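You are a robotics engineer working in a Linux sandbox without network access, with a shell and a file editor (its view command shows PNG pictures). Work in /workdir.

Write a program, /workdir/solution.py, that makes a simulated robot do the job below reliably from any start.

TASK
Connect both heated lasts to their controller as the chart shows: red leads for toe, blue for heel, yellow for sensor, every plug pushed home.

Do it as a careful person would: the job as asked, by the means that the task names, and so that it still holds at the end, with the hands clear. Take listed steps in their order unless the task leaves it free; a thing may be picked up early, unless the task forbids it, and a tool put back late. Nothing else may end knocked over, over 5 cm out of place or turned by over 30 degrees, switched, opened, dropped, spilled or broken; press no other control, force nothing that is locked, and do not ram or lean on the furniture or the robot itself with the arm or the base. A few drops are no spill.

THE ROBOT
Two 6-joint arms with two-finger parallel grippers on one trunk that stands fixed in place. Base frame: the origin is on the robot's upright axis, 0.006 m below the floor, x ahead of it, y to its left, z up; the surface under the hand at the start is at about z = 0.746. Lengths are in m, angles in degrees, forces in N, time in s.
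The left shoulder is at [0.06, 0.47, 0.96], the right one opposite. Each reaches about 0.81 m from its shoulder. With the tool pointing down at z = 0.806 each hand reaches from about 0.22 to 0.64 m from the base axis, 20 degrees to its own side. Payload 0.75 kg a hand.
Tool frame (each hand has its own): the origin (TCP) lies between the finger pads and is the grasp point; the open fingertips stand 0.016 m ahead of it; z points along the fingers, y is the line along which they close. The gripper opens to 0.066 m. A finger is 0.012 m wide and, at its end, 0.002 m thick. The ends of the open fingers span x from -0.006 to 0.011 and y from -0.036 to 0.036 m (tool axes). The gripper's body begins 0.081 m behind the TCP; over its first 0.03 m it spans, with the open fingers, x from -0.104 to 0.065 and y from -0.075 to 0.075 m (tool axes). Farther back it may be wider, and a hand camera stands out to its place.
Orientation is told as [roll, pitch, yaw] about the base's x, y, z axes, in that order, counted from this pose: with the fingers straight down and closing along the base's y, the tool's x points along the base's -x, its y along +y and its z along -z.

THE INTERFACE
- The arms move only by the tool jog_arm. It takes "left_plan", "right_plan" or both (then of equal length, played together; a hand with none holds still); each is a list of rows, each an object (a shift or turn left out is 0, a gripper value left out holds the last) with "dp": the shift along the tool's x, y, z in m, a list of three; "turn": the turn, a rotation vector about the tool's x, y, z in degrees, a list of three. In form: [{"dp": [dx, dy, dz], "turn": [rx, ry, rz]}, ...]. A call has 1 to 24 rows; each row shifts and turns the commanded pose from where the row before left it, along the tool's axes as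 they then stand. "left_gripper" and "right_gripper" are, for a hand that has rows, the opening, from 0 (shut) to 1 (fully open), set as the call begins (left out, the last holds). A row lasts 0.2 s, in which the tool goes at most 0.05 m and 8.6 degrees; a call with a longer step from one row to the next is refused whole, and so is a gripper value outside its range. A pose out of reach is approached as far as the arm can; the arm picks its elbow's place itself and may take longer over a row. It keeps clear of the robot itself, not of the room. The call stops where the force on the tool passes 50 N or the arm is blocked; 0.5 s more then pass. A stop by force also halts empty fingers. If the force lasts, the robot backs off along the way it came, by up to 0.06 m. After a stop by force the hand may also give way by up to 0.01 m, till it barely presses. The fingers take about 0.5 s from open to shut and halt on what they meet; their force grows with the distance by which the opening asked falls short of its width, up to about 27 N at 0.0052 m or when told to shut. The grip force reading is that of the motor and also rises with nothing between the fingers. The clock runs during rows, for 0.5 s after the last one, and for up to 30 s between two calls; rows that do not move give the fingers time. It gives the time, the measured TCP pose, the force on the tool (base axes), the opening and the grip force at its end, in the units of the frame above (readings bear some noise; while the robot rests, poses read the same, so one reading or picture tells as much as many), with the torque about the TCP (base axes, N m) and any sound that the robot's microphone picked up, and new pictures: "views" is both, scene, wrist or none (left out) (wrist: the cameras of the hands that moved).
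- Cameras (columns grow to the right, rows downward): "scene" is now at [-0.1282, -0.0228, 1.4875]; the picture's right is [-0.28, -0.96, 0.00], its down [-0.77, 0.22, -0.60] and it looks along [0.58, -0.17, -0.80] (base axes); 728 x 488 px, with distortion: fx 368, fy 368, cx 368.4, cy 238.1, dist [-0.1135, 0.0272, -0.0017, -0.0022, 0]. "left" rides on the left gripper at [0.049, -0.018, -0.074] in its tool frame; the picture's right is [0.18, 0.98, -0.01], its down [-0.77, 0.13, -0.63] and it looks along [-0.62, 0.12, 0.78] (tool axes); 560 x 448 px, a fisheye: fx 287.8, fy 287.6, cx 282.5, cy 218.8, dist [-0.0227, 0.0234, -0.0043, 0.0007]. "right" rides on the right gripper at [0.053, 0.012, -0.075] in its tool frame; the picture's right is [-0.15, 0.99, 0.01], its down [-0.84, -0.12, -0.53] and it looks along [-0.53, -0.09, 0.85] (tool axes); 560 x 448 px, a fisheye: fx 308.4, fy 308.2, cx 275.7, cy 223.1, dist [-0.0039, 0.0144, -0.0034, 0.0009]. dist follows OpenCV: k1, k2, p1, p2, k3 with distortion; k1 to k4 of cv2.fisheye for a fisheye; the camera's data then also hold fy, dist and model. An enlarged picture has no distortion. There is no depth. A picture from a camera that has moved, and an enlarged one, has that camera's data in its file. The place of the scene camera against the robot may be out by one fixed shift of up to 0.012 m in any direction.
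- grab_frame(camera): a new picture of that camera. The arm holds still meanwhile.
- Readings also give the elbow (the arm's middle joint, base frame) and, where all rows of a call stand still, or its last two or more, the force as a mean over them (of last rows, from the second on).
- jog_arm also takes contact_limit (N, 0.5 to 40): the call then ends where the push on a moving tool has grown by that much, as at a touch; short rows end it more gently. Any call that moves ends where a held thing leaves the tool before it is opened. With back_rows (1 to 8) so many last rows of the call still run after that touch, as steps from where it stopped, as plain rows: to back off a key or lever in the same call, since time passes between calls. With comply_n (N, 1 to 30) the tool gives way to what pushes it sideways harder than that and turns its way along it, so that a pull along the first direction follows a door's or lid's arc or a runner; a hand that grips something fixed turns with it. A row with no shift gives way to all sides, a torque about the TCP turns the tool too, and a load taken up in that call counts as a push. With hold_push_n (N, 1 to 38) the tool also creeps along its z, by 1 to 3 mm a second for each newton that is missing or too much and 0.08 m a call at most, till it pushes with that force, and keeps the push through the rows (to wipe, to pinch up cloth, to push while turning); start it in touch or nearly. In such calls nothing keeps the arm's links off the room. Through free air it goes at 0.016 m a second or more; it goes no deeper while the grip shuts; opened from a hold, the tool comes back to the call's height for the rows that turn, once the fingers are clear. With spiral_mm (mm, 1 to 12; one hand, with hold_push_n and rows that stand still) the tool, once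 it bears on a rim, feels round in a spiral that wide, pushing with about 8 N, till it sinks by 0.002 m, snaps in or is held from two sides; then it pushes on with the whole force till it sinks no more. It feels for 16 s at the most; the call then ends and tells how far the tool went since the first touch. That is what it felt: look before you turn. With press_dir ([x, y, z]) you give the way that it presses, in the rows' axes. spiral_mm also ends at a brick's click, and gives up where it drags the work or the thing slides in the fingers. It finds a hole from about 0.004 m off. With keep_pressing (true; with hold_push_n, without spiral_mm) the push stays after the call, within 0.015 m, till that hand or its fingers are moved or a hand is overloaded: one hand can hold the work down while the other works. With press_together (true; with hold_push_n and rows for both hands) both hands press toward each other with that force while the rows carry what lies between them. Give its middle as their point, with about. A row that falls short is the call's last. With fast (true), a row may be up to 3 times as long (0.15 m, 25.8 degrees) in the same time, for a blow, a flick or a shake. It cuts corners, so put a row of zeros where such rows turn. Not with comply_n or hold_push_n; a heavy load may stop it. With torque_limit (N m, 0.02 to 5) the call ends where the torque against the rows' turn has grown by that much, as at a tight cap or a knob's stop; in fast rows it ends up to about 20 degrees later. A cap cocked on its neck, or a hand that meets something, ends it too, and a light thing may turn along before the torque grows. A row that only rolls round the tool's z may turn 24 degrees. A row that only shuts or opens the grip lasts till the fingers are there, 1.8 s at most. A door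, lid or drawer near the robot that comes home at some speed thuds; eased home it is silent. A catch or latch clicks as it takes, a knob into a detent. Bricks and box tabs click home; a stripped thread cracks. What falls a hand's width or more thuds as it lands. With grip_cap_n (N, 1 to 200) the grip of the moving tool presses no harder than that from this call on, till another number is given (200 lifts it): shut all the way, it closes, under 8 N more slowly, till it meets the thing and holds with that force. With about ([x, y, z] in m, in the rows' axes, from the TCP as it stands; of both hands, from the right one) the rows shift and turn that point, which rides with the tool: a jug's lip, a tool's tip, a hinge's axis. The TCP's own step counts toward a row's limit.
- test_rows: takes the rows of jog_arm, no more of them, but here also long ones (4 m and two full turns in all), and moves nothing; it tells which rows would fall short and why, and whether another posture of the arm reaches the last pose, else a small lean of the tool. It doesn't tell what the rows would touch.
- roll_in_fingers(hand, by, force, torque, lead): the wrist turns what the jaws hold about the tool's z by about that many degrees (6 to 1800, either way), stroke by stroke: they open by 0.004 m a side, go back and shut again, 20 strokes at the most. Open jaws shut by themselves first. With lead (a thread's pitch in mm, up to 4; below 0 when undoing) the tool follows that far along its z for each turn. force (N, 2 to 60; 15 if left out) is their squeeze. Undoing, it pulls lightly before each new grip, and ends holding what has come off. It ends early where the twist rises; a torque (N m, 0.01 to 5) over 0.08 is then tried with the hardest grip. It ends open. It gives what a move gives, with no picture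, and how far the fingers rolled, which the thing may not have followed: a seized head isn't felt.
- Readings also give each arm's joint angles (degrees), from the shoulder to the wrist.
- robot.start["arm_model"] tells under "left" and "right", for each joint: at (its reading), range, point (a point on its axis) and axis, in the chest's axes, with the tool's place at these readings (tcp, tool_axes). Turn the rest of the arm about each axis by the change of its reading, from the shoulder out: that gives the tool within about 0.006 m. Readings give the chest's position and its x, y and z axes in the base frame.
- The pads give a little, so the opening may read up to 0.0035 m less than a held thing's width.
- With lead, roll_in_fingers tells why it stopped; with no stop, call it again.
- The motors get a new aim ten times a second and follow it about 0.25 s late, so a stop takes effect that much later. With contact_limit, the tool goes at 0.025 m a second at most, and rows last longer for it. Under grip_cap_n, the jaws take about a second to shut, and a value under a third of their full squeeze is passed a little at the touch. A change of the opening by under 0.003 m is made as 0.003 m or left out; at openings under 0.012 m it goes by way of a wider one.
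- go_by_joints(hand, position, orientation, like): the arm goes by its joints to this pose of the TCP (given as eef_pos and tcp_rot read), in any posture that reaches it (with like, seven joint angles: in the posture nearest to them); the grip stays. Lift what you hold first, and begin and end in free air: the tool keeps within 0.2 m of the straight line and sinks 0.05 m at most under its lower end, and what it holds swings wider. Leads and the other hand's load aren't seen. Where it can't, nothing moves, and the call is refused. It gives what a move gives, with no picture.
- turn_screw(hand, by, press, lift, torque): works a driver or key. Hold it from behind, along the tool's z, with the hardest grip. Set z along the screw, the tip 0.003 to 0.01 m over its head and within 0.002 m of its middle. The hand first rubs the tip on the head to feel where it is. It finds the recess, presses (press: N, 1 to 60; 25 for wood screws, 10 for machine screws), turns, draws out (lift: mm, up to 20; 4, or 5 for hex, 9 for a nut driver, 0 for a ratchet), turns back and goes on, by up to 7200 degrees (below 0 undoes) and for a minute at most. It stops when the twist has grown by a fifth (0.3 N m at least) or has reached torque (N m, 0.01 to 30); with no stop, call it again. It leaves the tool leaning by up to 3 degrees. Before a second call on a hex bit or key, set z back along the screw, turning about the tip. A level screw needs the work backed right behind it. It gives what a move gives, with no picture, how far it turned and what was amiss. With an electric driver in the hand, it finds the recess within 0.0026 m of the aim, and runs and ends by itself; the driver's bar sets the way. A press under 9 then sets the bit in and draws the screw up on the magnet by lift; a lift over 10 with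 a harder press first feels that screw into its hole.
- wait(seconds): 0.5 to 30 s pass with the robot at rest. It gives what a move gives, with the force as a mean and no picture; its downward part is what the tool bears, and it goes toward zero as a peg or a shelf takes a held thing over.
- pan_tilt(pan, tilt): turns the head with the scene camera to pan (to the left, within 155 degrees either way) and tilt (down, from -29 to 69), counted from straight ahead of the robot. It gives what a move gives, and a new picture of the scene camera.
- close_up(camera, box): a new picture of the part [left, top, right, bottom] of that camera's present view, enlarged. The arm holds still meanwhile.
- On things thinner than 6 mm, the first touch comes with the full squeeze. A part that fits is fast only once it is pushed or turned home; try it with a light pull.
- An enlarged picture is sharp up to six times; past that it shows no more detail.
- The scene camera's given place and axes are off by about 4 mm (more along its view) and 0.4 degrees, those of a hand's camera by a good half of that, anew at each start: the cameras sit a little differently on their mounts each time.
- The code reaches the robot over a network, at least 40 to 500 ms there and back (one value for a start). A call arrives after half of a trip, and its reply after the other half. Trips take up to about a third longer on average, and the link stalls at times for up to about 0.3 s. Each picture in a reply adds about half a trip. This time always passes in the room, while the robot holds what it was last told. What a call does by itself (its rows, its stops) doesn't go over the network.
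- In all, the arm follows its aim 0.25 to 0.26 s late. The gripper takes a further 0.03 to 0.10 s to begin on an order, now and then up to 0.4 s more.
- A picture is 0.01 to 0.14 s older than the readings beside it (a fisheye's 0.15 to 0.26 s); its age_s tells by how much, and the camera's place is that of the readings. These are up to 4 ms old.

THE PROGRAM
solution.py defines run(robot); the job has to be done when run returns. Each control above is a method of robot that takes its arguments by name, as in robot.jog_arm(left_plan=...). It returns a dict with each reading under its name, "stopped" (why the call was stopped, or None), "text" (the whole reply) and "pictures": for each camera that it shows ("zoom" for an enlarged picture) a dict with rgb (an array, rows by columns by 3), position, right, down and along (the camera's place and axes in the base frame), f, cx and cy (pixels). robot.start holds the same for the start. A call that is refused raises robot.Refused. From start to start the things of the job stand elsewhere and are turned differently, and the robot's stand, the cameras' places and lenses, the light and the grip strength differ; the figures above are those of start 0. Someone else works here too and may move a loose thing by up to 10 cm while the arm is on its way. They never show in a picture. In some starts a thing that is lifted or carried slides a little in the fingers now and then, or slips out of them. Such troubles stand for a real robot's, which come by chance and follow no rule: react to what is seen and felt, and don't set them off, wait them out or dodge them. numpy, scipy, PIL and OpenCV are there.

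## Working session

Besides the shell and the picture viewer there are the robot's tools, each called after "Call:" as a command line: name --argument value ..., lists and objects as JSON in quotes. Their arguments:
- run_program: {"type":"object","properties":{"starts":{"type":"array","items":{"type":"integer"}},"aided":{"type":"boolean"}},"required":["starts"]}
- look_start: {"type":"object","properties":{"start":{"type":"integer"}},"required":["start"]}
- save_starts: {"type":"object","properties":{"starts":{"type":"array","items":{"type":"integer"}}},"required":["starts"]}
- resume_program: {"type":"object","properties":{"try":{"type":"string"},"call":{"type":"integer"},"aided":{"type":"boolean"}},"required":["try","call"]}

Start 0 reads:
clock: 0.0
left_eef_pos: [0.3422, 0.0881, 1.0221]
left_tcp_rot: [1.0, 0.8, -0.2]
left_force: [-0.1, 0.0, -0.3]
left_wrist_torque: [-0.02, 0.03, 0.02]
left_opening: 0.066
left_grasp_force: 0.0
left_joint angles: [53.5, 24.7, 0.0, 62.6, 0.1, 94.0, 53.2]
left_elbow: [0.1671, 0.3261, 1.208]
right_eef_pos: [0.4262, -0.2696, 1.0227]
right_tcp_rot: [-0.6, 1.2, 0.2]
right_force: [0.1, 0.2, -0.6]
right_wrist_torque: [0.0, -0.04, 0.01]
right_opening: 0.066
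right_grasp_force: 0.0
right_joint angles: [28.7, 12.4, 0.0, 81.0, 0.0, 88.0, 28.4]
right_elbow: [0.168, -0.4111, 1.24]
chest position: [0.0, -0.0001, 0.9601]
chest axes: [[1.0, 0.0, 0.0], [0.0, 1.0, 0.0], [0.0, 0.0, 1.0]]
head pan, tilt: [-16.2, 53.1]
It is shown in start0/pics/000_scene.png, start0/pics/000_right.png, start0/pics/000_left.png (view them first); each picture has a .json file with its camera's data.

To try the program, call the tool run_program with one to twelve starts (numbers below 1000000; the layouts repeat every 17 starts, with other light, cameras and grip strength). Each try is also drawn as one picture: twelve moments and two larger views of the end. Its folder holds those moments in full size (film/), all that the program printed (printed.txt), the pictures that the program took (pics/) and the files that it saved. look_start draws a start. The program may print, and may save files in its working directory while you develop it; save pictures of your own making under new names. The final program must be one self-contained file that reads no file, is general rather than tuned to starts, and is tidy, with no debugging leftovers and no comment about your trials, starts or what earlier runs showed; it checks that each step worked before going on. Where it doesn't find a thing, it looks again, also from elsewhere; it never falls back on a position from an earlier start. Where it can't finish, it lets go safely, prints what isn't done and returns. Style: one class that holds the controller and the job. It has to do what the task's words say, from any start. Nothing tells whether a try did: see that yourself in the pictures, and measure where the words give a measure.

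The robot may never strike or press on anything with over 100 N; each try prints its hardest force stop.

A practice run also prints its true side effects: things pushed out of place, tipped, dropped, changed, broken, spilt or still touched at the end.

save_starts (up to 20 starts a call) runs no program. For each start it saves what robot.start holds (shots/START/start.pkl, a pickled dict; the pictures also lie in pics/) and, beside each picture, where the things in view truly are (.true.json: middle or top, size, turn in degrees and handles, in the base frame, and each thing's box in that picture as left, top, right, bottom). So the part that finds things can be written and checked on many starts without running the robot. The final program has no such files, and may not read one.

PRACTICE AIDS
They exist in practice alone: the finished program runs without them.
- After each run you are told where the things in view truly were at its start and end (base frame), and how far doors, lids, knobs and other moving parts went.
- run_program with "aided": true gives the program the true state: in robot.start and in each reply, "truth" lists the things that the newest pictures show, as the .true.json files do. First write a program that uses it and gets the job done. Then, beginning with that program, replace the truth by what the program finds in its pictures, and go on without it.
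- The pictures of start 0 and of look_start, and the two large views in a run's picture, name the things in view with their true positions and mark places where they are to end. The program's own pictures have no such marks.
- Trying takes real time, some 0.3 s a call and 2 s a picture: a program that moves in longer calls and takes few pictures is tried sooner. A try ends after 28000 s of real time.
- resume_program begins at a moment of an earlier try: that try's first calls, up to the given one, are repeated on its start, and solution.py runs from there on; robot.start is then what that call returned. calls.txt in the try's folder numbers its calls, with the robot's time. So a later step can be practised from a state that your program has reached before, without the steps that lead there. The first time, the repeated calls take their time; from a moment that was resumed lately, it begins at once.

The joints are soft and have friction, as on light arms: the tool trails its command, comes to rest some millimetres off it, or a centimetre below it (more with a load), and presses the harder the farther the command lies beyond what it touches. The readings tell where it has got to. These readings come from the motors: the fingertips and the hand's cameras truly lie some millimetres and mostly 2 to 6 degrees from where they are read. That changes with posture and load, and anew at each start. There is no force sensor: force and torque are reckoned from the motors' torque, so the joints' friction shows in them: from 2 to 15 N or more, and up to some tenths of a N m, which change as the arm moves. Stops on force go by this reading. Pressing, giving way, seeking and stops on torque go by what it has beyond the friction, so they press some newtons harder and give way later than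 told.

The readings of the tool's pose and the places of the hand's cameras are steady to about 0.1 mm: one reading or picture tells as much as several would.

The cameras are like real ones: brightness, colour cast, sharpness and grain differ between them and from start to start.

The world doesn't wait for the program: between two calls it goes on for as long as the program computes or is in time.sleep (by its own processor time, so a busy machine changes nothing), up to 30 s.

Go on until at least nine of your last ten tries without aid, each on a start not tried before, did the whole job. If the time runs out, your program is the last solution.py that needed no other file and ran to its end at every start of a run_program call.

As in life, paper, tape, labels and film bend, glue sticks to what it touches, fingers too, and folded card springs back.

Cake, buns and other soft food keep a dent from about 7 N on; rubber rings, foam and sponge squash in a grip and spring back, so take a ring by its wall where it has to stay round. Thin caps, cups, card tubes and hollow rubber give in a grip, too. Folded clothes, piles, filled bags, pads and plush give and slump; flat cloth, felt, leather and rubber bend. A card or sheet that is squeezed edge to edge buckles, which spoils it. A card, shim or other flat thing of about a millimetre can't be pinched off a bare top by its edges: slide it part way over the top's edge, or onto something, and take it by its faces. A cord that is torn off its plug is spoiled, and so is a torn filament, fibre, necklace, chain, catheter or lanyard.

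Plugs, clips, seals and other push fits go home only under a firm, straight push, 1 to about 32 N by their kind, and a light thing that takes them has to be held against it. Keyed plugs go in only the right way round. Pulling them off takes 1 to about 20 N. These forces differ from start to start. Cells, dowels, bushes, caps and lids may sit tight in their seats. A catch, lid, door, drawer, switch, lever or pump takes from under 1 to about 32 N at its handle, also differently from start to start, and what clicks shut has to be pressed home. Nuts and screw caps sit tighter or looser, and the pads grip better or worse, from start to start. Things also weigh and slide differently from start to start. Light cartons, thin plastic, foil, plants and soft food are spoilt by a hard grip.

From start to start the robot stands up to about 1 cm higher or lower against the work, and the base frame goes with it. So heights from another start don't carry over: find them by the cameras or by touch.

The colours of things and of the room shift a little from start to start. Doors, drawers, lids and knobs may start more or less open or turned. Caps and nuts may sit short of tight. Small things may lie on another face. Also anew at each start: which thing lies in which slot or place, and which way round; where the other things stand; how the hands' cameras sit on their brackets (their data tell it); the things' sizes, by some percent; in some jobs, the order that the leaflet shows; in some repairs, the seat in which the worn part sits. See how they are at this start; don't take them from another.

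```bash
cd /workdir; ls -laR . | head -50; cat start0/pics/*.json; nproc; free -g; python -c "import cv2,scipy,numpy;print(cv2.__version__,scipy.__version__,numpy.__version__)"; pip list 2>/dev/null
```

```text
.:
total 16
drwxr-xr-x  4 agent agent 4096 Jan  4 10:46 .
drwxr-xr-x 22 root  root  4096 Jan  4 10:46 ..
drwxr-xr-x  2 agent agent 4096 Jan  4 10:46 pics
drwxr-xr-x  3 agent agent 4096 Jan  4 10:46 start0

./pics:
total 8
drwxr-xr-x 2 agent agent 4096 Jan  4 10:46 .
drwxr-xr-x 4 agent agent 4096 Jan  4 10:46 ..

./start0:
total 12
drwxr-xr-x 3 agent agent 4096 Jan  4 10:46 .
drwxr-xr-x 4 agent agent 4096 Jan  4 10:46 ..
drwxr-xr-x 2 agent agent 4096 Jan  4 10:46 pics

./start0/pics:
total 1216
drwxr-xr-x 2 agent agent   4096 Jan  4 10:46 .
drwxr-xr-x 3 agent agent   4096 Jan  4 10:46 ..
-rw-r--r-- 1 agent agent    275 Jan  1  1970 000_left.json
-rw-r--r-- 1 agent agent 339128 Jan  1  1970 000_left.png
-rw-r--r-- 1 agent agent    276 Jan  1  1970 000_right.json
-rw-r--r-- 1 agent agent 367428 Jan  1  1970 000_right.png
-rw-r--r-- 1 agent agent    279 Jan  1  1970 000_scene.json
-rw-r--r-- 1 agent agent 515558 Jan  1  1970 000_scene.png
{"position": [0.2925, 0.0686, 1.0959], "right": [-0.1741, 0.9842, 0.0327], "down": [0.7748, 0.1164, 0.6215], "along": [0.6079, 0.1335, -0.7827], "f": 287.8, "cx": 282.5, "cy": 218.8, "fy": 287.6, "dist": [-0.0227, 0.0234, -0.0043, 0.0007], "model": "fisheye", "age_s": 0.223}{"position": [0.3746, -0.2576, 1.0994], "right": [0.1452, 0.9891, -0.0262], "down": [0.8487, -0.111, 0.517], "along": [0.5084, -0.0973, -0.8555], "f": 308.4, "cx": 275.7, "cy": 223.1, "fy": 308.2, "dist": [-0.0039, 0.0144, -0.0034, 0.0009], "model": "fisheye", "age_s": 0.203}{"position": [-0.1282, -0.0228, 1.4875], "right": [-0.2789, -0.9603, 0.0], "down": [-0.7678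, 0.223, -0.6007], "along": [0.5768, -0.1675, -0.7995], "f": 368.0, "cx": 368.4, "cy": 238.1, "fy": 368.0, "dist": [-0.1135, 0.0272, -0.0017, -0.0022, 0], "model": "radial", "age_s": 0.05}2
               total        used        free      shared  buff/cache   available
Mem:               3           0           3           0           0           3
Swap:              0           0           0
4.12.0 1.16.1 2.3.5
```

View /workdir/start0/pics/000_scene.png

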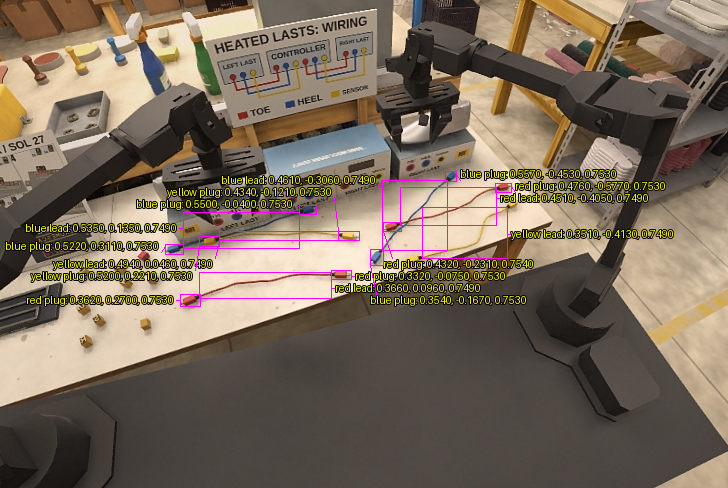

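View /workdir/start0/pics/000_right.png

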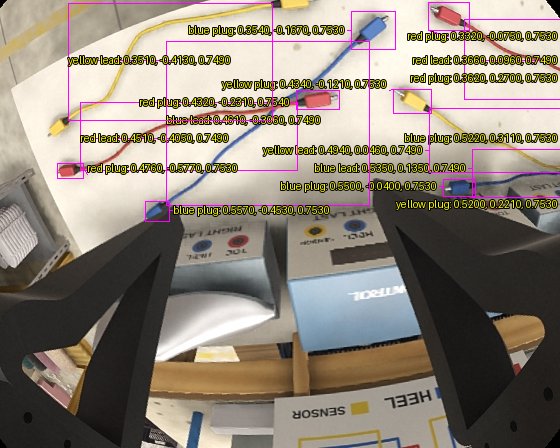

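View /workdir/start0/pics/000_left.png

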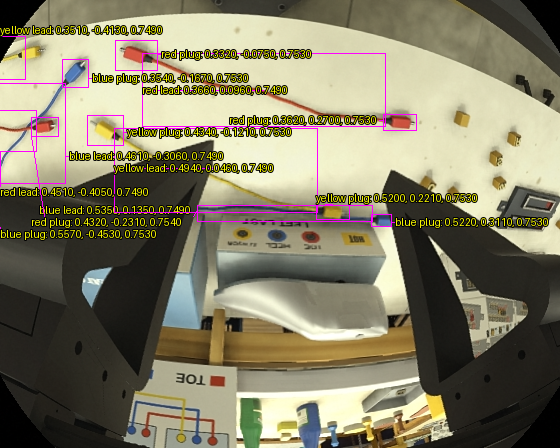

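Call:
save_starts --starts '[0,1,2,3,4,5,6,7,8,9,10,11,12,13,14,15,16]'

```text
shots/0: start.pkl, pics/000_scene.true.json, pics/000_right.true.json, pics/000_left.true.json
shots/1: start.pkl, pics/000_scene.true.json, pics/000_right.true.json, pics/000_left.true.json
shots/2: start.pkl, pics/000_scene.true.json, pics/000_right.true.json, pics/000_left.true.json
shots/3: start.pkl, pics/000_scene.true.json, pics/000_right.true.json, pics/000_left.true.json
shots/4: start.pkl, pics/000_scene.true.json, pics/000_right.true.json, pics/000_left.true.json
shots/5: start.pkl, pics/000_scene.true.json, pics/000_right.true.json, pics/000_left.true.json
shots/6: start.pkl, pics/000_scene.true.json, pics/000_right.true.json, pics/000_left.true.json
shots/7: start.pkl, pics/000_scene.true.json, pics/000_right.true.json, pics/000_left.true.json
shots/8: start.pkl, pics/000_scene.true.json, pics/000_right.true.json, pics/000_left.true.json
shots/9: start.pkl, pics/000_scene.true.json, pics/000_right.true.json, pics/000_left.true.json
shots/10: start.pkl, pics/000_scene.true.json, pics/000_right.true.json, pics/000_left.true.json
shots/11: start.pkl, pics/000_scene.true.json, pics/000_right.true.json, pics/000_left.true.json
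shots/12: start.pkl, pics/000_scene.true.json, pics/000_right.true.json, pics/000_left.true.json
shots/13: start.pkl, pics/000_scene.true.json, pics/000_right.true.json, pics/000_left.true.json
shots/14: start.pkl, pics/000_scene.true.json, pics/000_right.true.json, pics/000_left.true.json
shots/15: start.pkl, pics/000_scene.true.json, pics/000_right.true.json, pics/000_left.true.json
shots/16: start.pkl, pics/000_scene.true.json, pics/000_right.true.json, pics/000_left.true.json
```

```bash
cd /workdir; mkdir -p v; python -c "
from PIL import Image
for g in range(0,17,4):
    W=Image.new('RGB',(728*2,488*2))
    for i in range(4):
        if g+i<17: W.paste(Image.open(f'shots/{g+i}/pics/000_scene.png'),((i%2)*728,(i//2)*488))
    W.save(f'v/s{g}.png')
"
```

```text
(no output)
```

View /workdir/v/s0.png

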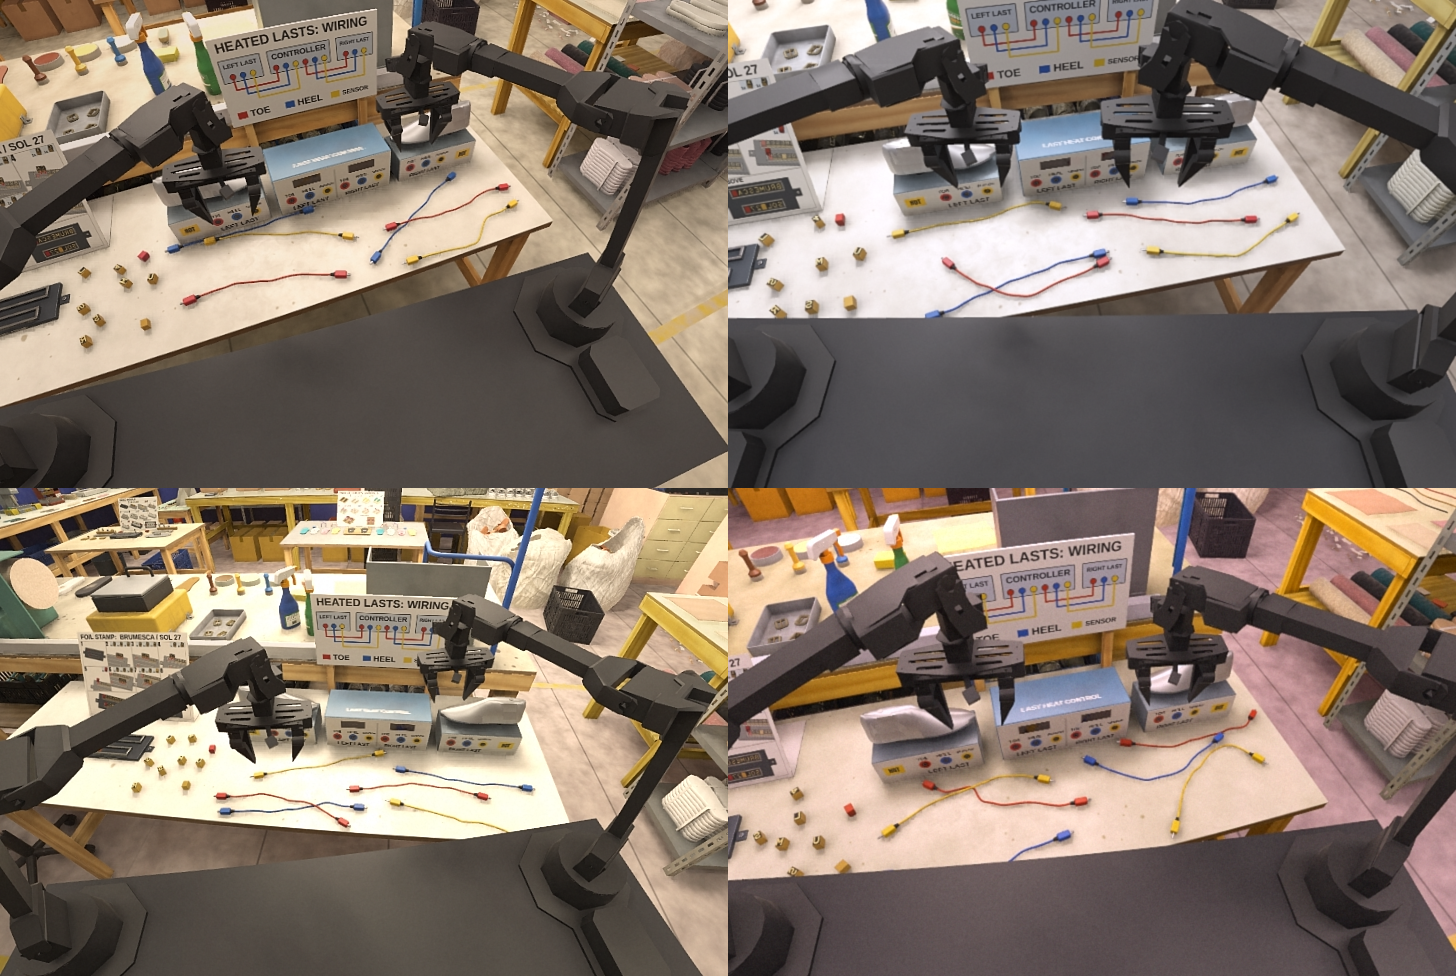

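View /workdir/v/s4.png

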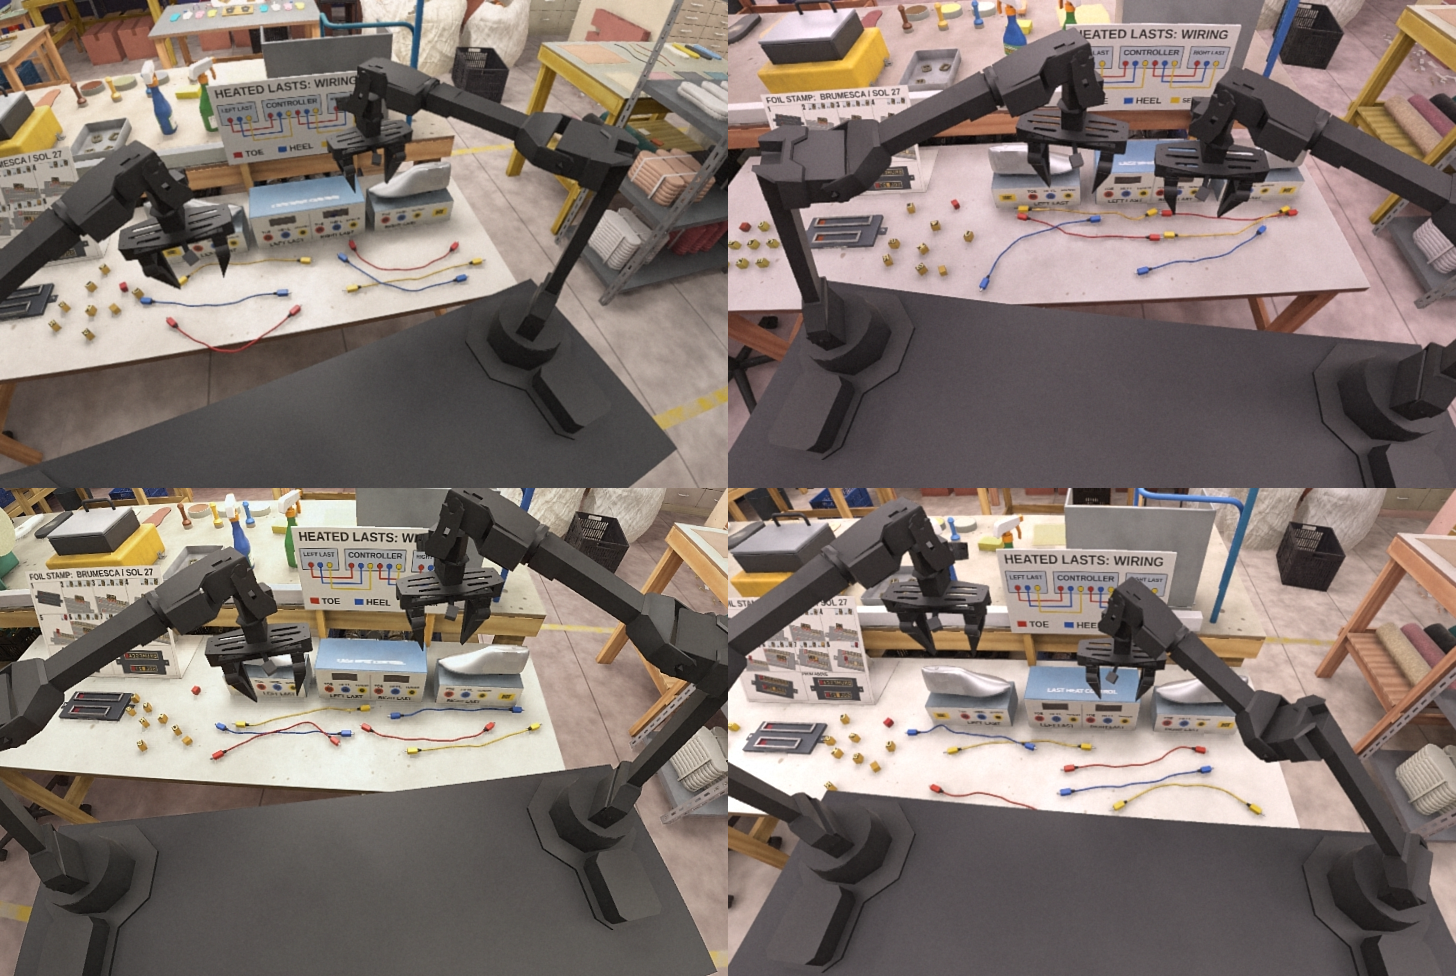

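View /workdir/v/s8.png

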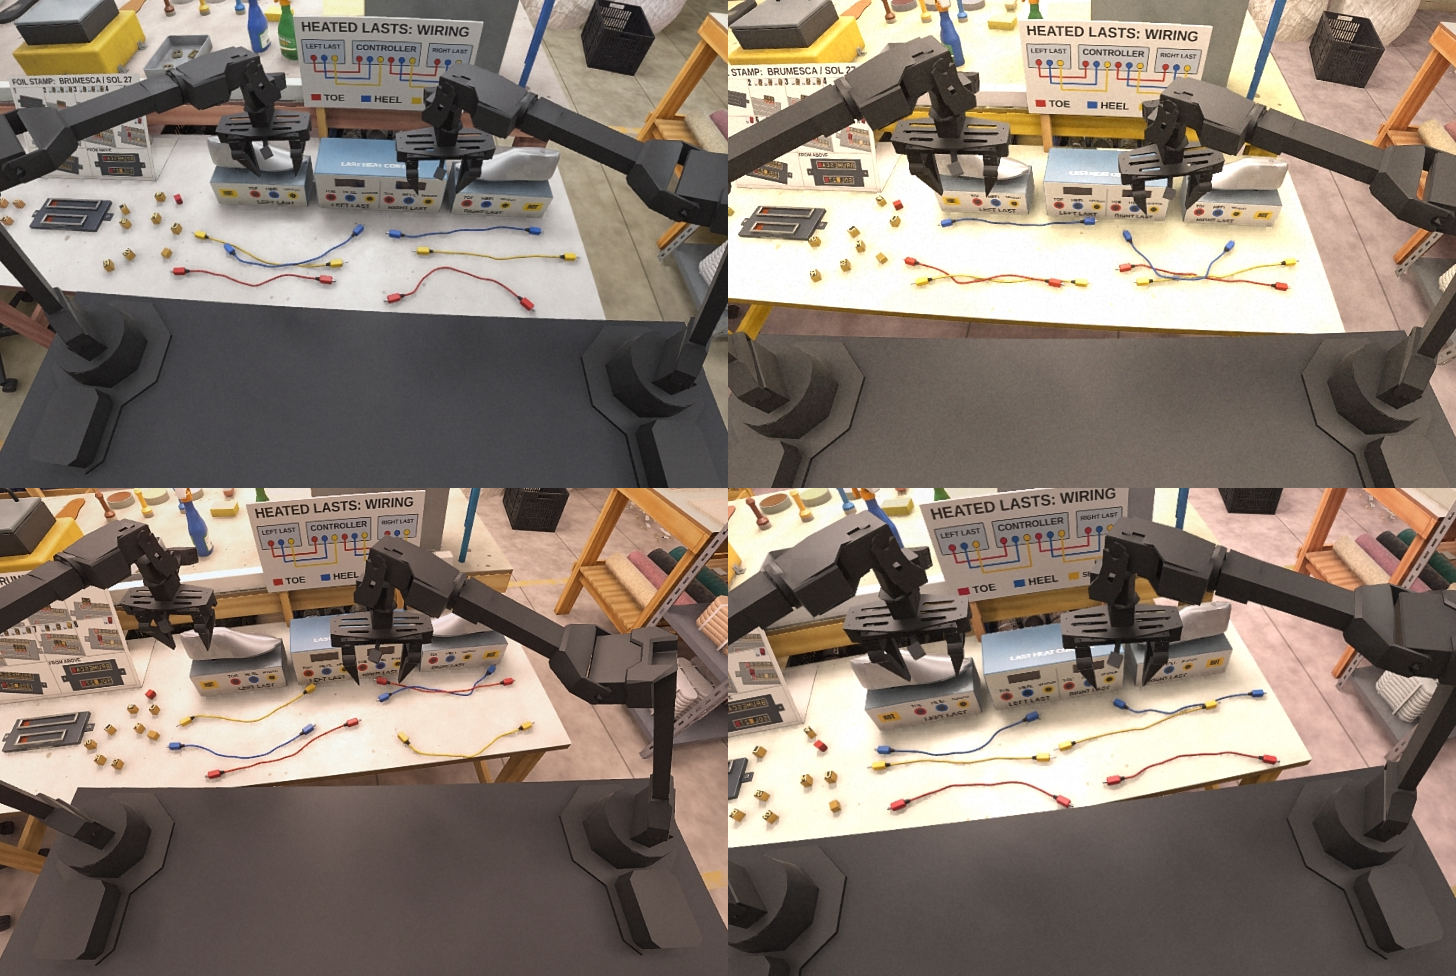

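View /workdir/v/s12.png

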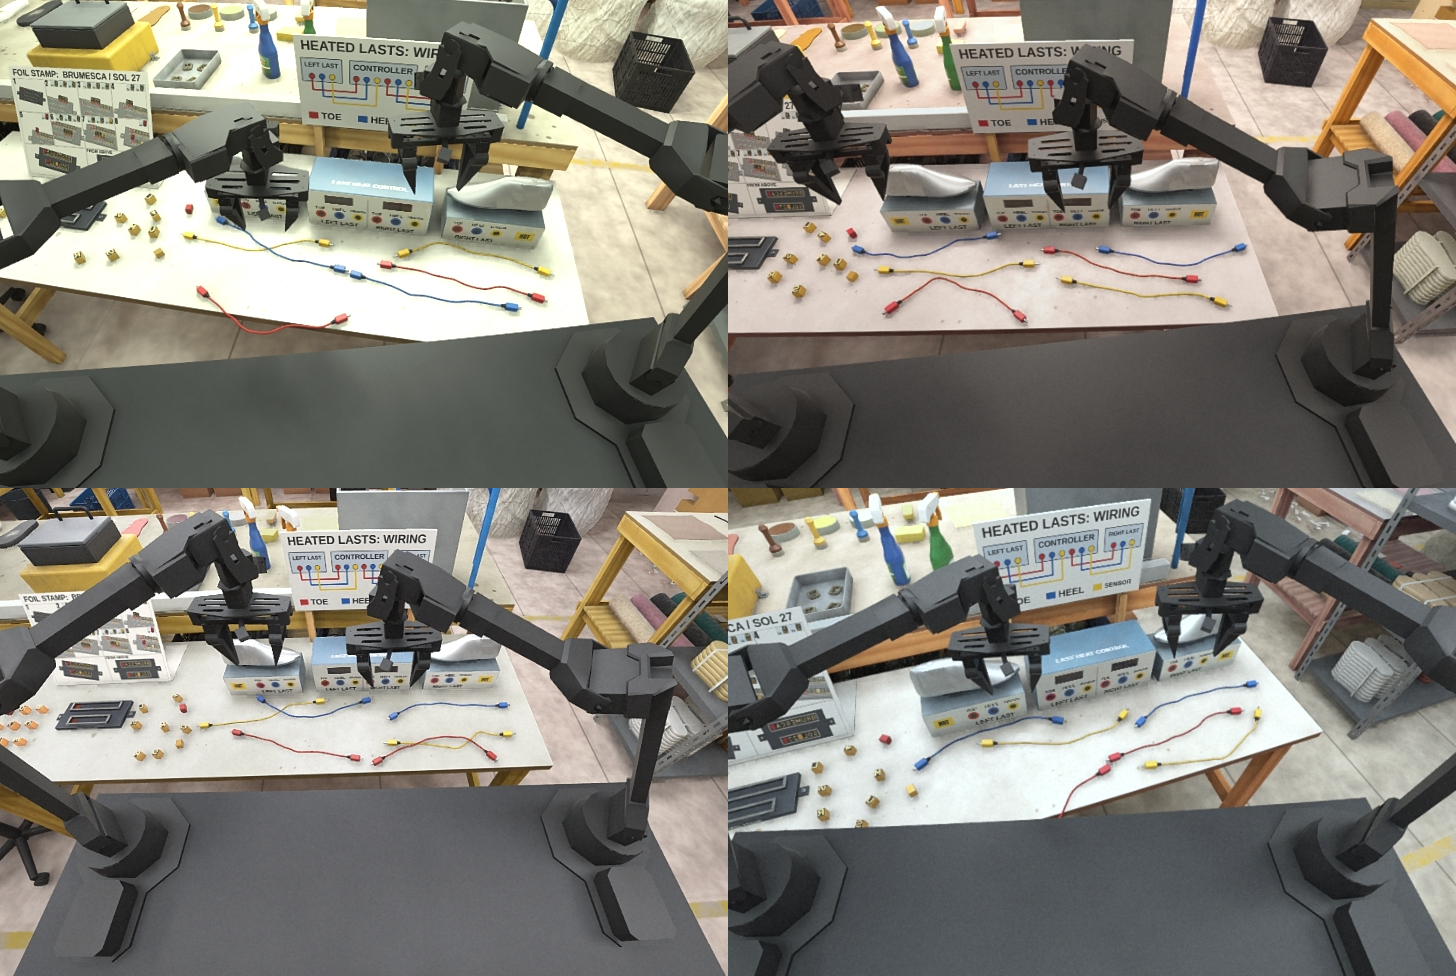

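```bash
cd /workdir; cat > an0.py <<'E'
import pickle,json,numpy as np
from scipy.spatial.transform import Rotation as Rot
np.set_printoptions(precision=3,suppress=True,linewidth=200)
R0=np.diag([-1.,1,-1])
for s in range(17):
    d=pickle.load(open(f'shots/{s}/start.pkl','rb'))
    th={}
    for c in ('scene','left','right'):
        for t in json.load(open(f'shots/{s}/pics/000_{c}.true.json'))['things']:
            th[(t['name'],tuple(t['centre']))]=t
    P=[t for t in th.values() if 'plug' in t['name']]
    C=np.array([t['centre'] for t in P])
    sc=d['pictures']['scene']
    print(s,len(P),'min',C.min(0),'max',C.max(0),set(tuple(t['size']) for t in P),set(t['name'] for t in th.values() if 'plug' not in t['name'] and 'lead' not in t['name']), sc['position'],sc['f'],d['head pan, tilt'])
    for h in ('left','right'):
        R=Rot.from_euler('xyz',d[h+'_tcp_rot'],degrees=True).as_matrix()@R0
        p=d['pictures'][h]
        print('    ',h,R.T@(p['position']-d[h+'_eef_pos']),R.T@p['along'],R.T@p['right'],p['f'],p['rgb'].shape,p['model'],d[h+'_eef_pos'])
E
python an0.py; python -c "
import pkgutil;print([m.name for m in pkgutil.iter_modules() if 'site-packages' in str(m.module_finder)])"
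```

```text
0 10 min [ 0.332 -0.577  0.753] max [0.557 0.311 0.754] {(0.015, 0.015, 0.052), (0.015, 0.015, 0.047)} set() [-0.128 -0.023  1.488] 368.0 [-16.2, 53.1]
     left [ 0.051 -0.018 -0.073] [-0.618  0.122  0.776] [ 0.178  0.984 -0.013] 287.8 (448, 560, 3) fisheye [0.3422, 0.0881, 1.0221]
     right [ 0.053  0.011 -0.076] [-0.526 -0.09   0.846] [-0.149  0.989  0.013] 308.4 (448, 560, 3) fisheye [0.4262, -0.2696, 1.0227]
1 10 min [ 0.219 -0.479  0.751] max [0.56  0.367 0.751] {(0.014, 0.014, 0.044), (0.014, 0.014, 0.048)} set() [-0.128 -0.001  1.484] 425.8 [-0.8, 55.3]
     left [ 0.053 -0.013 -0.07 ] [-0.591  0.159  0.791] [0.317 0.947 0.047] 293.7 (448, 560, 3) fisheye [0.3258, 0.1378, 1.0126]
     right [ 0.054  0.016 -0.075] [-0.606 -0.115  0.787] [-0.232  0.972 -0.036] 285.5 (448, 560, 3) fisheye [0.2656, -0.114, 1.0722]
2 10 min [ 0.297 -0.532  0.756] max [0.508 0.295 0.756] {(0.015, 0.015, 0.051), (0.015, 0.015, 0.046)} set() [-0.117 -0.012  1.5  ] 331.0 [-7.4, 44.8]
     left [ 0.049 -0.017 -0.069] [-0.618  0.177  0.766] [0.285 0.959 0.008] 283.6 (448, 560, 3) fisheye [0.2767, 0.0866, 1.0537]
     right [ 0.045  0.013 -0.07 ] [-0.563 -0.152  0.812] [-0.299  0.954 -0.029] 277.7 (448, 560, 3) fisheye [0.4131, -0.279, 1.0444]
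3 10 min [ 0.206 -0.517  0.752] max [0.532 0.325 0.752] {(0.014, 0.014, 0.045), (0.014, 0.014, 0.049)} set() [-0.121 -0.009  1.493] 424.4 [-6.0, 49.4]
     left [ 0.048 -0.019 -0.073] [-0.501  0.167  0.849] [ 0.252  0.967 -0.041] 315.1 (448, 560, 3) fisheye [0.2763, 0.0859, 1.0879]
     right [ 0.054  0.019 -0.074] [-0.549 -0.191  0.814] [-0.28   0.959  0.036] 282.3 (448, 560, 3) fisheye [0.3587, -0.214, 1.0146]
4 10 min [ 0.297 -0.557  0.738] max [0.576 0.262 0.738] {(0.015, 0.015, 0.052), (0.015, 0.015, 0.047)} set() [-0.126 -0.035  1.495] 365.5 [-23.5, 47.8]
     left [ 0.05  -0.015 -0.074] [-0.631  0.112  0.768] [0.258 0.963 0.072] 299.9 (448, 560, 3) fisheye [0.2841, 0.0559, 1.0593]
     right [ 0.056  0.015 -0.076] [-0.589 -0.18   0.787] [-0.3    0.954 -0.006] 303.8 (448, 560, 3) fisheye [0.3774, -0.2793, 1.0715]
5 10 min [ 0.263 -0.466  0.742] max [0.571 0.297 0.742] {(0.014, 0.014, 0.045), (0.014, 0.014, 0.049)} set() [-0.126  0.01   1.487] 374.1 [7.0, 53.7]
     left [ 0.054 -0.02  -0.074] [-0.557  0.077  0.827] [0.142 0.99  0.003] 310.5 (448, 560, 3) fisheye [0.2776, 0.0803, 1.0835]
     right [ 0.052  0.01  -0.07 ] [-0.635 -0.173  0.753] [-0.255  0.967  0.007] 305.8 (448, 560, 3) fisheye [0.2668, -0.1109, 1.065]
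6 10 min [ 0.373 -0.502  0.744] max [0.479 0.321 0.745] {(0.014, 0.014, 0.046), (0.014, 0.014, 0.05)} set() [-0.128 -0.01   1.485] 341.2 [-7.4, 54.7]
     left [ 0.051 -0.013 -0.07 ] [-0.554  0.156  0.817] [ 0.223  0.974 -0.035] 298.9 (448, 560, 3) fisheye [0.2758, 0.0876, 1.0713]
     right [ 0.054  0.019 -0.073] [-0.523 -0.207  0.827] [-0.338  0.941  0.022] 287.5 (448, 560, 3) fisheye [0.3008, -0.1872, 1.1263]
7 10 min [ 0.189 -0.24   0.746] max [0.412 0.531 0.746] {(0.014, 0.014, 0.044), (0.014, 0.014, 0.048)} set() [-0.124  0.006  1.488] 352.9 [4.5, 52.4]
     left [ 0.055 -0.014 -0.071] [-0.586  0.09   0.805] [0.189 0.982 0.029] 306.9 (448, 560, 3) fisheye [0.3178, 0.274, 1.126]
     right [ 0.055  0.02  -0.074] [-0.621 -0.166  0.766] [-0.298  0.954 -0.035] 304.8 (448, 560, 3) fisheye [0.3509, -0.0044, 1.0047]
8 10 min [ 0.254 -0.385  0.74 ] max [0.456 0.454 0.74 ] {(0.015, 0.015, 0.052), (0.015, 0.015, 0.047)} set() [-0.127  0.005  1.486] 389.2 [3.4, 54.3]
     left [ 0.047 -0.019 -0.072] [-0.604  0.2    0.772] [0.317 0.948 0.001] 319.5 (448, 560, 3) fisheye [0.3677, 0.1986, 1.0089]
     right [ 0.052  0.014 -0.071] [-0.561 -0.167  0.811] [-0.193  0.979  0.068] 303.4 (448, 560, 3) fisheye [0.3376, -0.0985, 1.0083]
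9 10 min [ 0.328 -0.431  0.754] max [0.517 0.391 0.756] {(0.014, 0.014, 0.044), (0.014, 0.014, 0.048)} set() [-0.123 -0.001  1.489] 406.2 [-0.5, 51.7]
     left [ 0.054 -0.018 -0.07 ] [-0.501  0.158  0.851] [ 0.255  0.967 -0.03 ] 284.6 (448, 560, 3) fisheye [0.3068, 0.1774, 1.0769]
     right [ 0.047  0.017 -0.072] [-0.54  -0.179  0.823] [-0.299  0.954  0.011] 282.1 (448, 560, 3) fisheye [0.3257, -0.1359, 1.0158]
10 10 min [ 0.249 -0.388  0.752] max [0.558 0.469 0.752] {(0.015, 0.015, 0.051), (0.015, 0.015, 0.047)} set() [-0.129 -0.002  1.483] 361.9 [-1.2, 56.3]
     left [ 0.048 -0.015 -0.069] [-0.512  0.168  0.842] [ 0.233  0.971 -0.052] 302.3 (448, 560, 3) fisheye [0.3723, 0.3248, 1.0452]
     right [ 0.047  0.014 -0.072] [-0.547 -0.216  0.809] [-0.287  0.956  0.061] 291.7 (448, 560, 3) fisheye [0.2872, -0.0214, 1.0402]
11 10 min [ 0.235 -0.471  0.745] max [0.462 0.398 0.746] {(0.015, 0.015, 0.051), (0.015, 0.015, 0.047)} set() [-0.129 -0.011  1.483] 409.7 [-8.0, 56.1]
     left [ 0.047 -0.015 -0.07 ] [-0.643  0.148  0.752] [0.226 0.974 0.002] 308.1 (448, 560, 3) fisheye [0.3094, 0.1723, 1.0696]
     right [ 0.044  0.014 -0.07 ] [-0.637 -0.113  0.763] [-0.283  0.954 -0.095] 315.5 (448, 560, 3) fisheye [0.2718, -0.0963, 1.0529]
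12 10 min [ 0.282 -0.45   0.738] max [0.603 0.351 0.738] {(0.014, 0.014, 0.046), (0.014, 0.014, 0.05)} set() [-0.122 -0.007  1.491] 403.0 [-4.9, 50.7]
     left [ 0.054 -0.011 -0.07 ] [-0.643  0.125  0.755] [ 0.158  0.987 -0.029] 290.6 (448, 560, 3) fisheye [0.3359, 0.1078, 1.0025]
     right [ 0.053  0.009 -0.072] [-0.607 -0.196  0.771] [-0.331  0.943 -0.021] 301.1 (448, 560, 3) fisheye [0.3133, -0.1643, 1.0894]
13 10 min [ 0.283 -0.442  0.756] max [0.522 0.506 0.756] {(0.015, 0.015, 0.051), (0.015, 0.015, 0.047)} set() [-0.123 -0.01   1.491] 380.2 [-6.9, 50.7]
     left [ 0.055 -0.02  -0.074] [-0.626  0.19   0.756] [ 0.206  0.976 -0.075] 294.2 (448, 560, 3) fisheye [0.3361, 0.2973, 1.098]
     right [ 0.05   0.013 -0.071] [-0.577 -0.179  0.797] [-0.206  0.976  0.07 ] 286.3 (448, 560, 3) fisheye [0.2839, -0.0501, 1.0886]
14 10 min [ 0.302 -0.421  0.741] max [0.526 0.466 0.742] {(0.014, 0.014, 0.045), (0.014, 0.014, 0.049)} set() [-0.128 -0.002  1.484] 322.8 [-1.2, 55.3]
     left [ 0.055 -0.011 -0.074] [-0.505  0.139  0.852] [ 0.198  0.979 -0.042] 315.6 (448, 560, 3) fisheye [0.3026, 0.1849, 1.1101]
     right [ 0.044  0.013 -0.07 ] [-0.513 -0.106  0.852] [-0.168  0.986  0.021] 307.3 (448, 560, 3) fisheye [0.2836, -0.049, 1.0658]
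15 10 min [ 0.198 -0.53   0.757] max [0.563 0.312 0.757] {(0.015, 0.015, 0.052), (0.015, 0.015, 0.047)} set() [-0.124 -0.005  1.488] 378.5 [-3.2, 52.5]
     left [ 0.05  -0.021 -0.071] [-0.624  0.172  0.762] [0.285 0.958 0.017] 277.7 (448, 560, 3) fisheye [0.3439, 0.0819, 1.025]
     right [ 0.046  0.011 -0.07 ] [-0.642 -0.142  0.753] [-0.208  0.978  0.007] 291.6 (448, 560, 3) fisheye [0.3469, -0.2336, 1.083]
16 10 min [ 0.349 -0.403  0.743] max [0.513 0.321 0.743] {(0.014, 0.014, 0.045), (0.014, 0.014, 0.049)} set() [-0.127 -0.009  1.485] 393.9 [-6.4, 54.7]
     left [ 0.05  -0.011 -0.074] [-0.498  0.185  0.848] [ 0.294  0.955 -0.036] 309.6 (448, 560, 3) fisheye [0.2809, 0.0695, 1.0571]
     right [ 0.052  0.008 -0.073] [-0.611 -0.127  0.782] [-0.268  0.962 -0.053] 294.8 (448, 560, 3) fisheye [0.3015, -0.1856, 1.102]
['OpenGL', 'PIL', 'absl', 'etils', 'fsspec', 'glfw', 'importlib_resources', 'mujoco', 'numpy', 'scipy', 'typing_extensions', 'zipp']
```

```bash
cd /workdir; cat > solution.py <<'E'
import numpy as np, pickle
from scipy.spatial.transform import Rotation as Rot
R0=np.diag([-1.,1,-1])
def ori(r,p,y): return Rot.from_euler('xyz',[r,p,y],degrees=True).as_matrix()@R0
class X:
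    def __init__(s,robot):
        s.r=robot; s.o=robot.start
    def pose(s,h): return np.array(s.o[h+'_eef_pos']),ori(*s.o[h+'_tcp_rot'])
    def rows(s,p0,Ra,p1,Rb,n=None,step=0.03,ang=6):
        rv=Rot.from_matrix(Ra.T@Rb).as_rotvec()
        if n is None: n=int(max(1,np.ceil(np.linalg.norm(p1-p0)/step),np.ceil(np.degrees(np.linalg.norm(rv))/ang)))
        out=[];R=Ra
        for i in range(n):
            out.append(dict(dp=(R.T@(p1-p0)/n).tolist(),turn=np.degrees(rv/n).tolist()))
            R=R@Rot.from_rotvec(rv/n).as_matrix()
        return out
    def go(s,h,p,R,**kw):
        rows=s.rows(*s.pose(h),np.array(p),R)
        while rows:
            s.o=s.r.jog_arm(**{h+'_plan':rows[:24]},**kw); rows=rows[24:]
        print(h,'aim',np.round(p,4),'got',s.o[h+'_eef_pos'],s.o[h+'_tcp_rot'],s.o[h+'_force'],s.o[h+'_joint angles'],s.o['stopped'])
def run(robot):
    x=X(robot)
    x.go('left',[0.3,0.55,1.05],ori(0,0,0))
    x.go('right',[0.3,-0.7,1.05],ori(0,0,0))
    print(x.o['text'])
    for i in range(3):
        x.o=robot.jog_arm(left_plan=[dict(dp=[0,0,0])]); print(x.o['left_eef_pos'],x.o['left_tcp_rot'],x.o['clock'])
    robot.grab_frame(camera='scene')
    for b in ([160,150,290,250],[260,120,400,220],[370,90,500,190],[200,0,400,130],[320,210,440,290]):
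        o=robot.close_up(camera='scene',box=b)
    print(o['text'],{k:v for k,v in o['pictures']['zoom'].items() if k!='rgb'},o['pictures']['zoom']['rgb'].shape)
    x.go('left',[0.42,0.0,0.92],ori(0,-30,0))
    robot.grab_frame(camera='left')
    x.go('left',[0.52,-0.05,0.81],ori(0,-30,0))
    robot.grab_frame(camera='left')
    robot.grab_frame(camera='scene')
    robot.close_up(camera='left',box=[180,140,380,300])
    x.go('left',[0.434,-0.121,0.82],ori(0,-30,-120))
    robot.grab_frame(camera='left')
    robot.close_up(camera='left',box=[180,140,380,300])
    robot.grab_frame(camera='scene')
E
```

```text
(no output)
```

Call:
run_program --starts '[0]' --aided true

```text
start 0: the program ran to its end; ended at 22 s after 21 calls; force stops 0; side effects: none; picture: runs/002_start0/film.png
truly, at the start (base frame, m): red lead middle [0.366, 0.096, 0.749]; red plug middle [0.362, 0.27, 0.753], turned -69.0 degrees; red plug middle [0.332, -0.075, 0.753], turned -145.0 degrees; blue lead middle [0.535, 0.135, 0.749]; blue plug middle [0.522, 0.311, 0.753], turned -84.0 degrees; blue plug middle [0.55, -0.04, 0.753], turned -111.0 degrees; yellow lead middle [0.494, 0.046, 0.749]; yellow plug middle [0.52, 0.221, 0.753], turned -45.0 degrees; yellow plug middle [0.434, -0.121, 0.753], turned -147.0 degrees; red lead middle [0.451, -0.405, 0.749]; red plug middle [0.432, -0.231, 0.754], turned -84.0 degrees; red plug middle [0.476, -0.577, 0.753], turned -95.0 degrees; blue lead middle [0.461, -0.306, 0.749]; blue plug middle [0.354, -0.167, 0.753], turned -40.0 degrees; blue plug middle [0.557, -0.453, 0.753], turned -66.0 degrees; yellow lead middle [0.351, -0.413, 0.749]
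truly, at the end (base frame, m): red lead middle [0.366, 0.096, 0.749]; red plug middle [0.362, 0.27, 0.753], turned -69.0 degrees; red plug middle [0.332, -0.075, 0.753], turned -145.0 degrees; blue lead middle [0.535, 0.135, 0.749]; blue plug middle [0.55, -0.04, 0.753], turned -111.0 degrees; yellow lead middle [0.494, 0.046, 0.749]; yellow plug middle [0.52, 0.221, 0.753], turned -45.0 degrees; yellow plug middle [0.434, -0.121, 0.753], turned -147.0 degrees; red lead middle [0.451, -0.405, 0.749]; red plug middle [0.432, -0.231, 0.754], turned -84.0 degrees; red plug middle [0.476, -0.577, 0.753], turned -95.0 degrees; blue lead middle [0.461, -0.306, 0.749]; blue plug middle [0.354, -0.167, 0.753], turned -40.0 degrees; blue plug middle [0.557, -0.453, 0.753], turned -66.0 degrees; yellow lead middle [0.351, -0.413, 0.749]; yellow plug middle [0.321, -0.245, 0.753], turned -86.0 degrees
left aim [0.3  0.55 1.05] got [0.2976, 0.5492, 1.0449] [-1.1, 0.5, 0.0] [-4.8, -1.7, -3.3] [-19.1, -19.9, 0.0, 113.3, 0.9, 87.5, -19.2] None
right aim [ 0.3  -0.7   1.05] got [0.2971, -0.6975, 1.0438] [1.2, 0.1, -0.2] [-5.2, 6.5, -3.8] [-44.3, -5.1, 0.0, 99.0, 0.8, 87.1, -44.2] None
clock: 7.4
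left_eef_pos: [0.2978, 0.549, 1.0449]
left_tcp_rot: [-1.2, 0.5, -0.1]
left_force: [-4.6, -3.7, -4.1]
left_wrist_torque: [0.09, -0.05, 0.11]
left_opening: 0.066
left_grasp_force: 0.1
left_joint angles: [-19.1, -19.9, 0.0, 113.3, 1.0, 87.5, -19.3]
left_elbow: [0.0159, 0.4549, 1.262]
right_eef_pos: [0.2971, -0.6975, 1.0438]
right_tcp_rot: [1.2, 0.1, -0.2]
right_force: [-5.2, 6.5, -3.8]
right_wrist_torque: [-0.12, -0.06, -0.13]
right_opening: 0.066
right_grasp_force: 0.1
right_joint angles: [-44.3, -5.1, 0.0, 99.0, 0.8, 87.1, -44.2]
right_elbow: [0.0841, -0.4931, 1.2641]
right joints allow a turn about the tool's z of: [220.0, -130.0]
chest position: [0.0, -0.0001, 0.9601]
chest axes: [[1.0, 0.0, 0.0], [0.0, 1.0, 0.0], [0.0, 0.0, 1.0]]
head pan, tilt: [-16.2, 53.1]
[0.2978, 0.5491, 1.0449] [-1.2, 0.5, -0.1] 8.2
[0.2978, 0.5491, 1.0449] [-1.2, 0.5, -0.1] 9.0
[0.2978, 0.5491, 1.0449] [-1.2, 0.5, -0.1] 9.8
6.02 times; it has an f, cx and cy of its own {'position': array([-0.1282, -0.0228,  1.4875]), 'right': array([-0.2789, -0.9603,  0.    ]), 'down': array([-0.7678,  0.223 , -0.6007]), 'along': array([ 0.5768, -0.1675, -0.7995]), 'f': 2216.7, 'cx': 292.6, 'cy': 169.8, 'age_s': 0.046} (485, 728, 3)
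left aim [0.42 0.   0.92] got [0.4219, 0.0073, 0.9144] [1.4, -30.0, -0.6] [-5.6, 13.1, -0.5] [60.7, 40.9, 0.0, 60.8, -29.0, 66.6, 69.4] None
left aim [ 0.52 -0.05  0.81] got [0.4847, -0.0336, 0.8433] [1.1, -29.9, -0.8] [-6.8, 11.3, 0.6] [57.3, 68.9, 0.0, 20.4, -26.1, 75.6, 59.9] None
left aim [ 0.434 -0.121  0.82 ] got [0.4523, -0.0999, 0.8587] [2.4, -32.0, -87.8] [-24.6, 28.8, 10.7] [50.7, 68.0, 0.0, 19.9, 18.3, 65.4, -40.2] None
```

```bash
cd /workdir; ls runs/002_start0 runs/002_start0/*/; cat runs/002_start0/calls.txt | cut -c1-200 | head -30; cat > mont.py <<'E'
import sys
from PIL import Image, ImageDraw
def mont(fs,out,cols=2,scale=1.0,label=True):
    ims=[Image.open(f).convert('RGB') if isinstance(f,str) else Image.fromarray(f) for f in fs]
    ims=[i.resize((int(i.width*scale),int(i.height*scale)),Image.LANCZOS) for i in ims]
    w=max(i.width for i in ims);h=max(i.height for i in ims)
    W=Image.new('RGB',(w*cols,h*((len(ims)+cols-1)//cols)))
    for k,i in enumerate(ims):
        if label and isinstance(fs[k],str): ImageDraw.Draw(i).text((3,3),fs[k].split('/')[-1],fill=(0,255,0))
        W.paste(i,((k%cols)*w,(k//cols)*h))
    W.save(out)
if __name__=='__main__':
    mont(sys.argv[4:],sys.argv[1],int(sys.argv[2]),float(sys.argv[3]))
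E
python mont.py v/a.png 2 1 $(ls runs/002_start0/pics/*zoom*.png | head -6)
```

```text
runs/002_start0:
calls.txt
film
film.png
pics
printed.txt
solution.py

runs/002_start0/film/:
00_0s.png
01_7s.png
02_7s.png
03_10s.png
04_10s.png
05_15s.png
06_15s.png
07_17s.png
08_17s.png
09_22s.png
10_22s.png
11_22s.png

runs/002_start0/pics/:
000_left.json
000_left.png
000_right.json
000_right.png
000_scene.json
000_scene.png
007_scene.json
007_scene.png
008_zoom.json
008_zoom.png
009_zoom.json
009_zoom.png
010_zoom.json
010_zoom.png
011_zoom.json
011_zoom.png
012_zoom.json
012_zoom.png
015_left.json
015_left.png
017_left.json
017_left.png
018_scene.json
018_scene.png
019_zoom.json
019_zoom.png
021_left.json
021_left.png
022_zoom.json
022_zoom.png
023_scene.json
023_scene.png
1 3.8 s jog_arm
2 7.4 s jog_arm
3 8.2 s jog_arm
4 9.0 s jog_arm
5 9.8 s jog_arm
6 9.9 s grab_frame
7 10.1 s close_up
8 10.2 s close_up
9 10.4 s close_up
10 10.5 s close_up
11 10.7 s close_up
12 15.3 s jog_arm
13 15.4 s grab_frame
14 17.1 s jog_arm
15 17.2 s grab_frame
16 17.3 s grab_frame
17 17.5 s close_up
18 21.2 s jog_arm
19 21.2 s grab_frame
20 21.4 s close_up
21 21.6 s grab_frame
```

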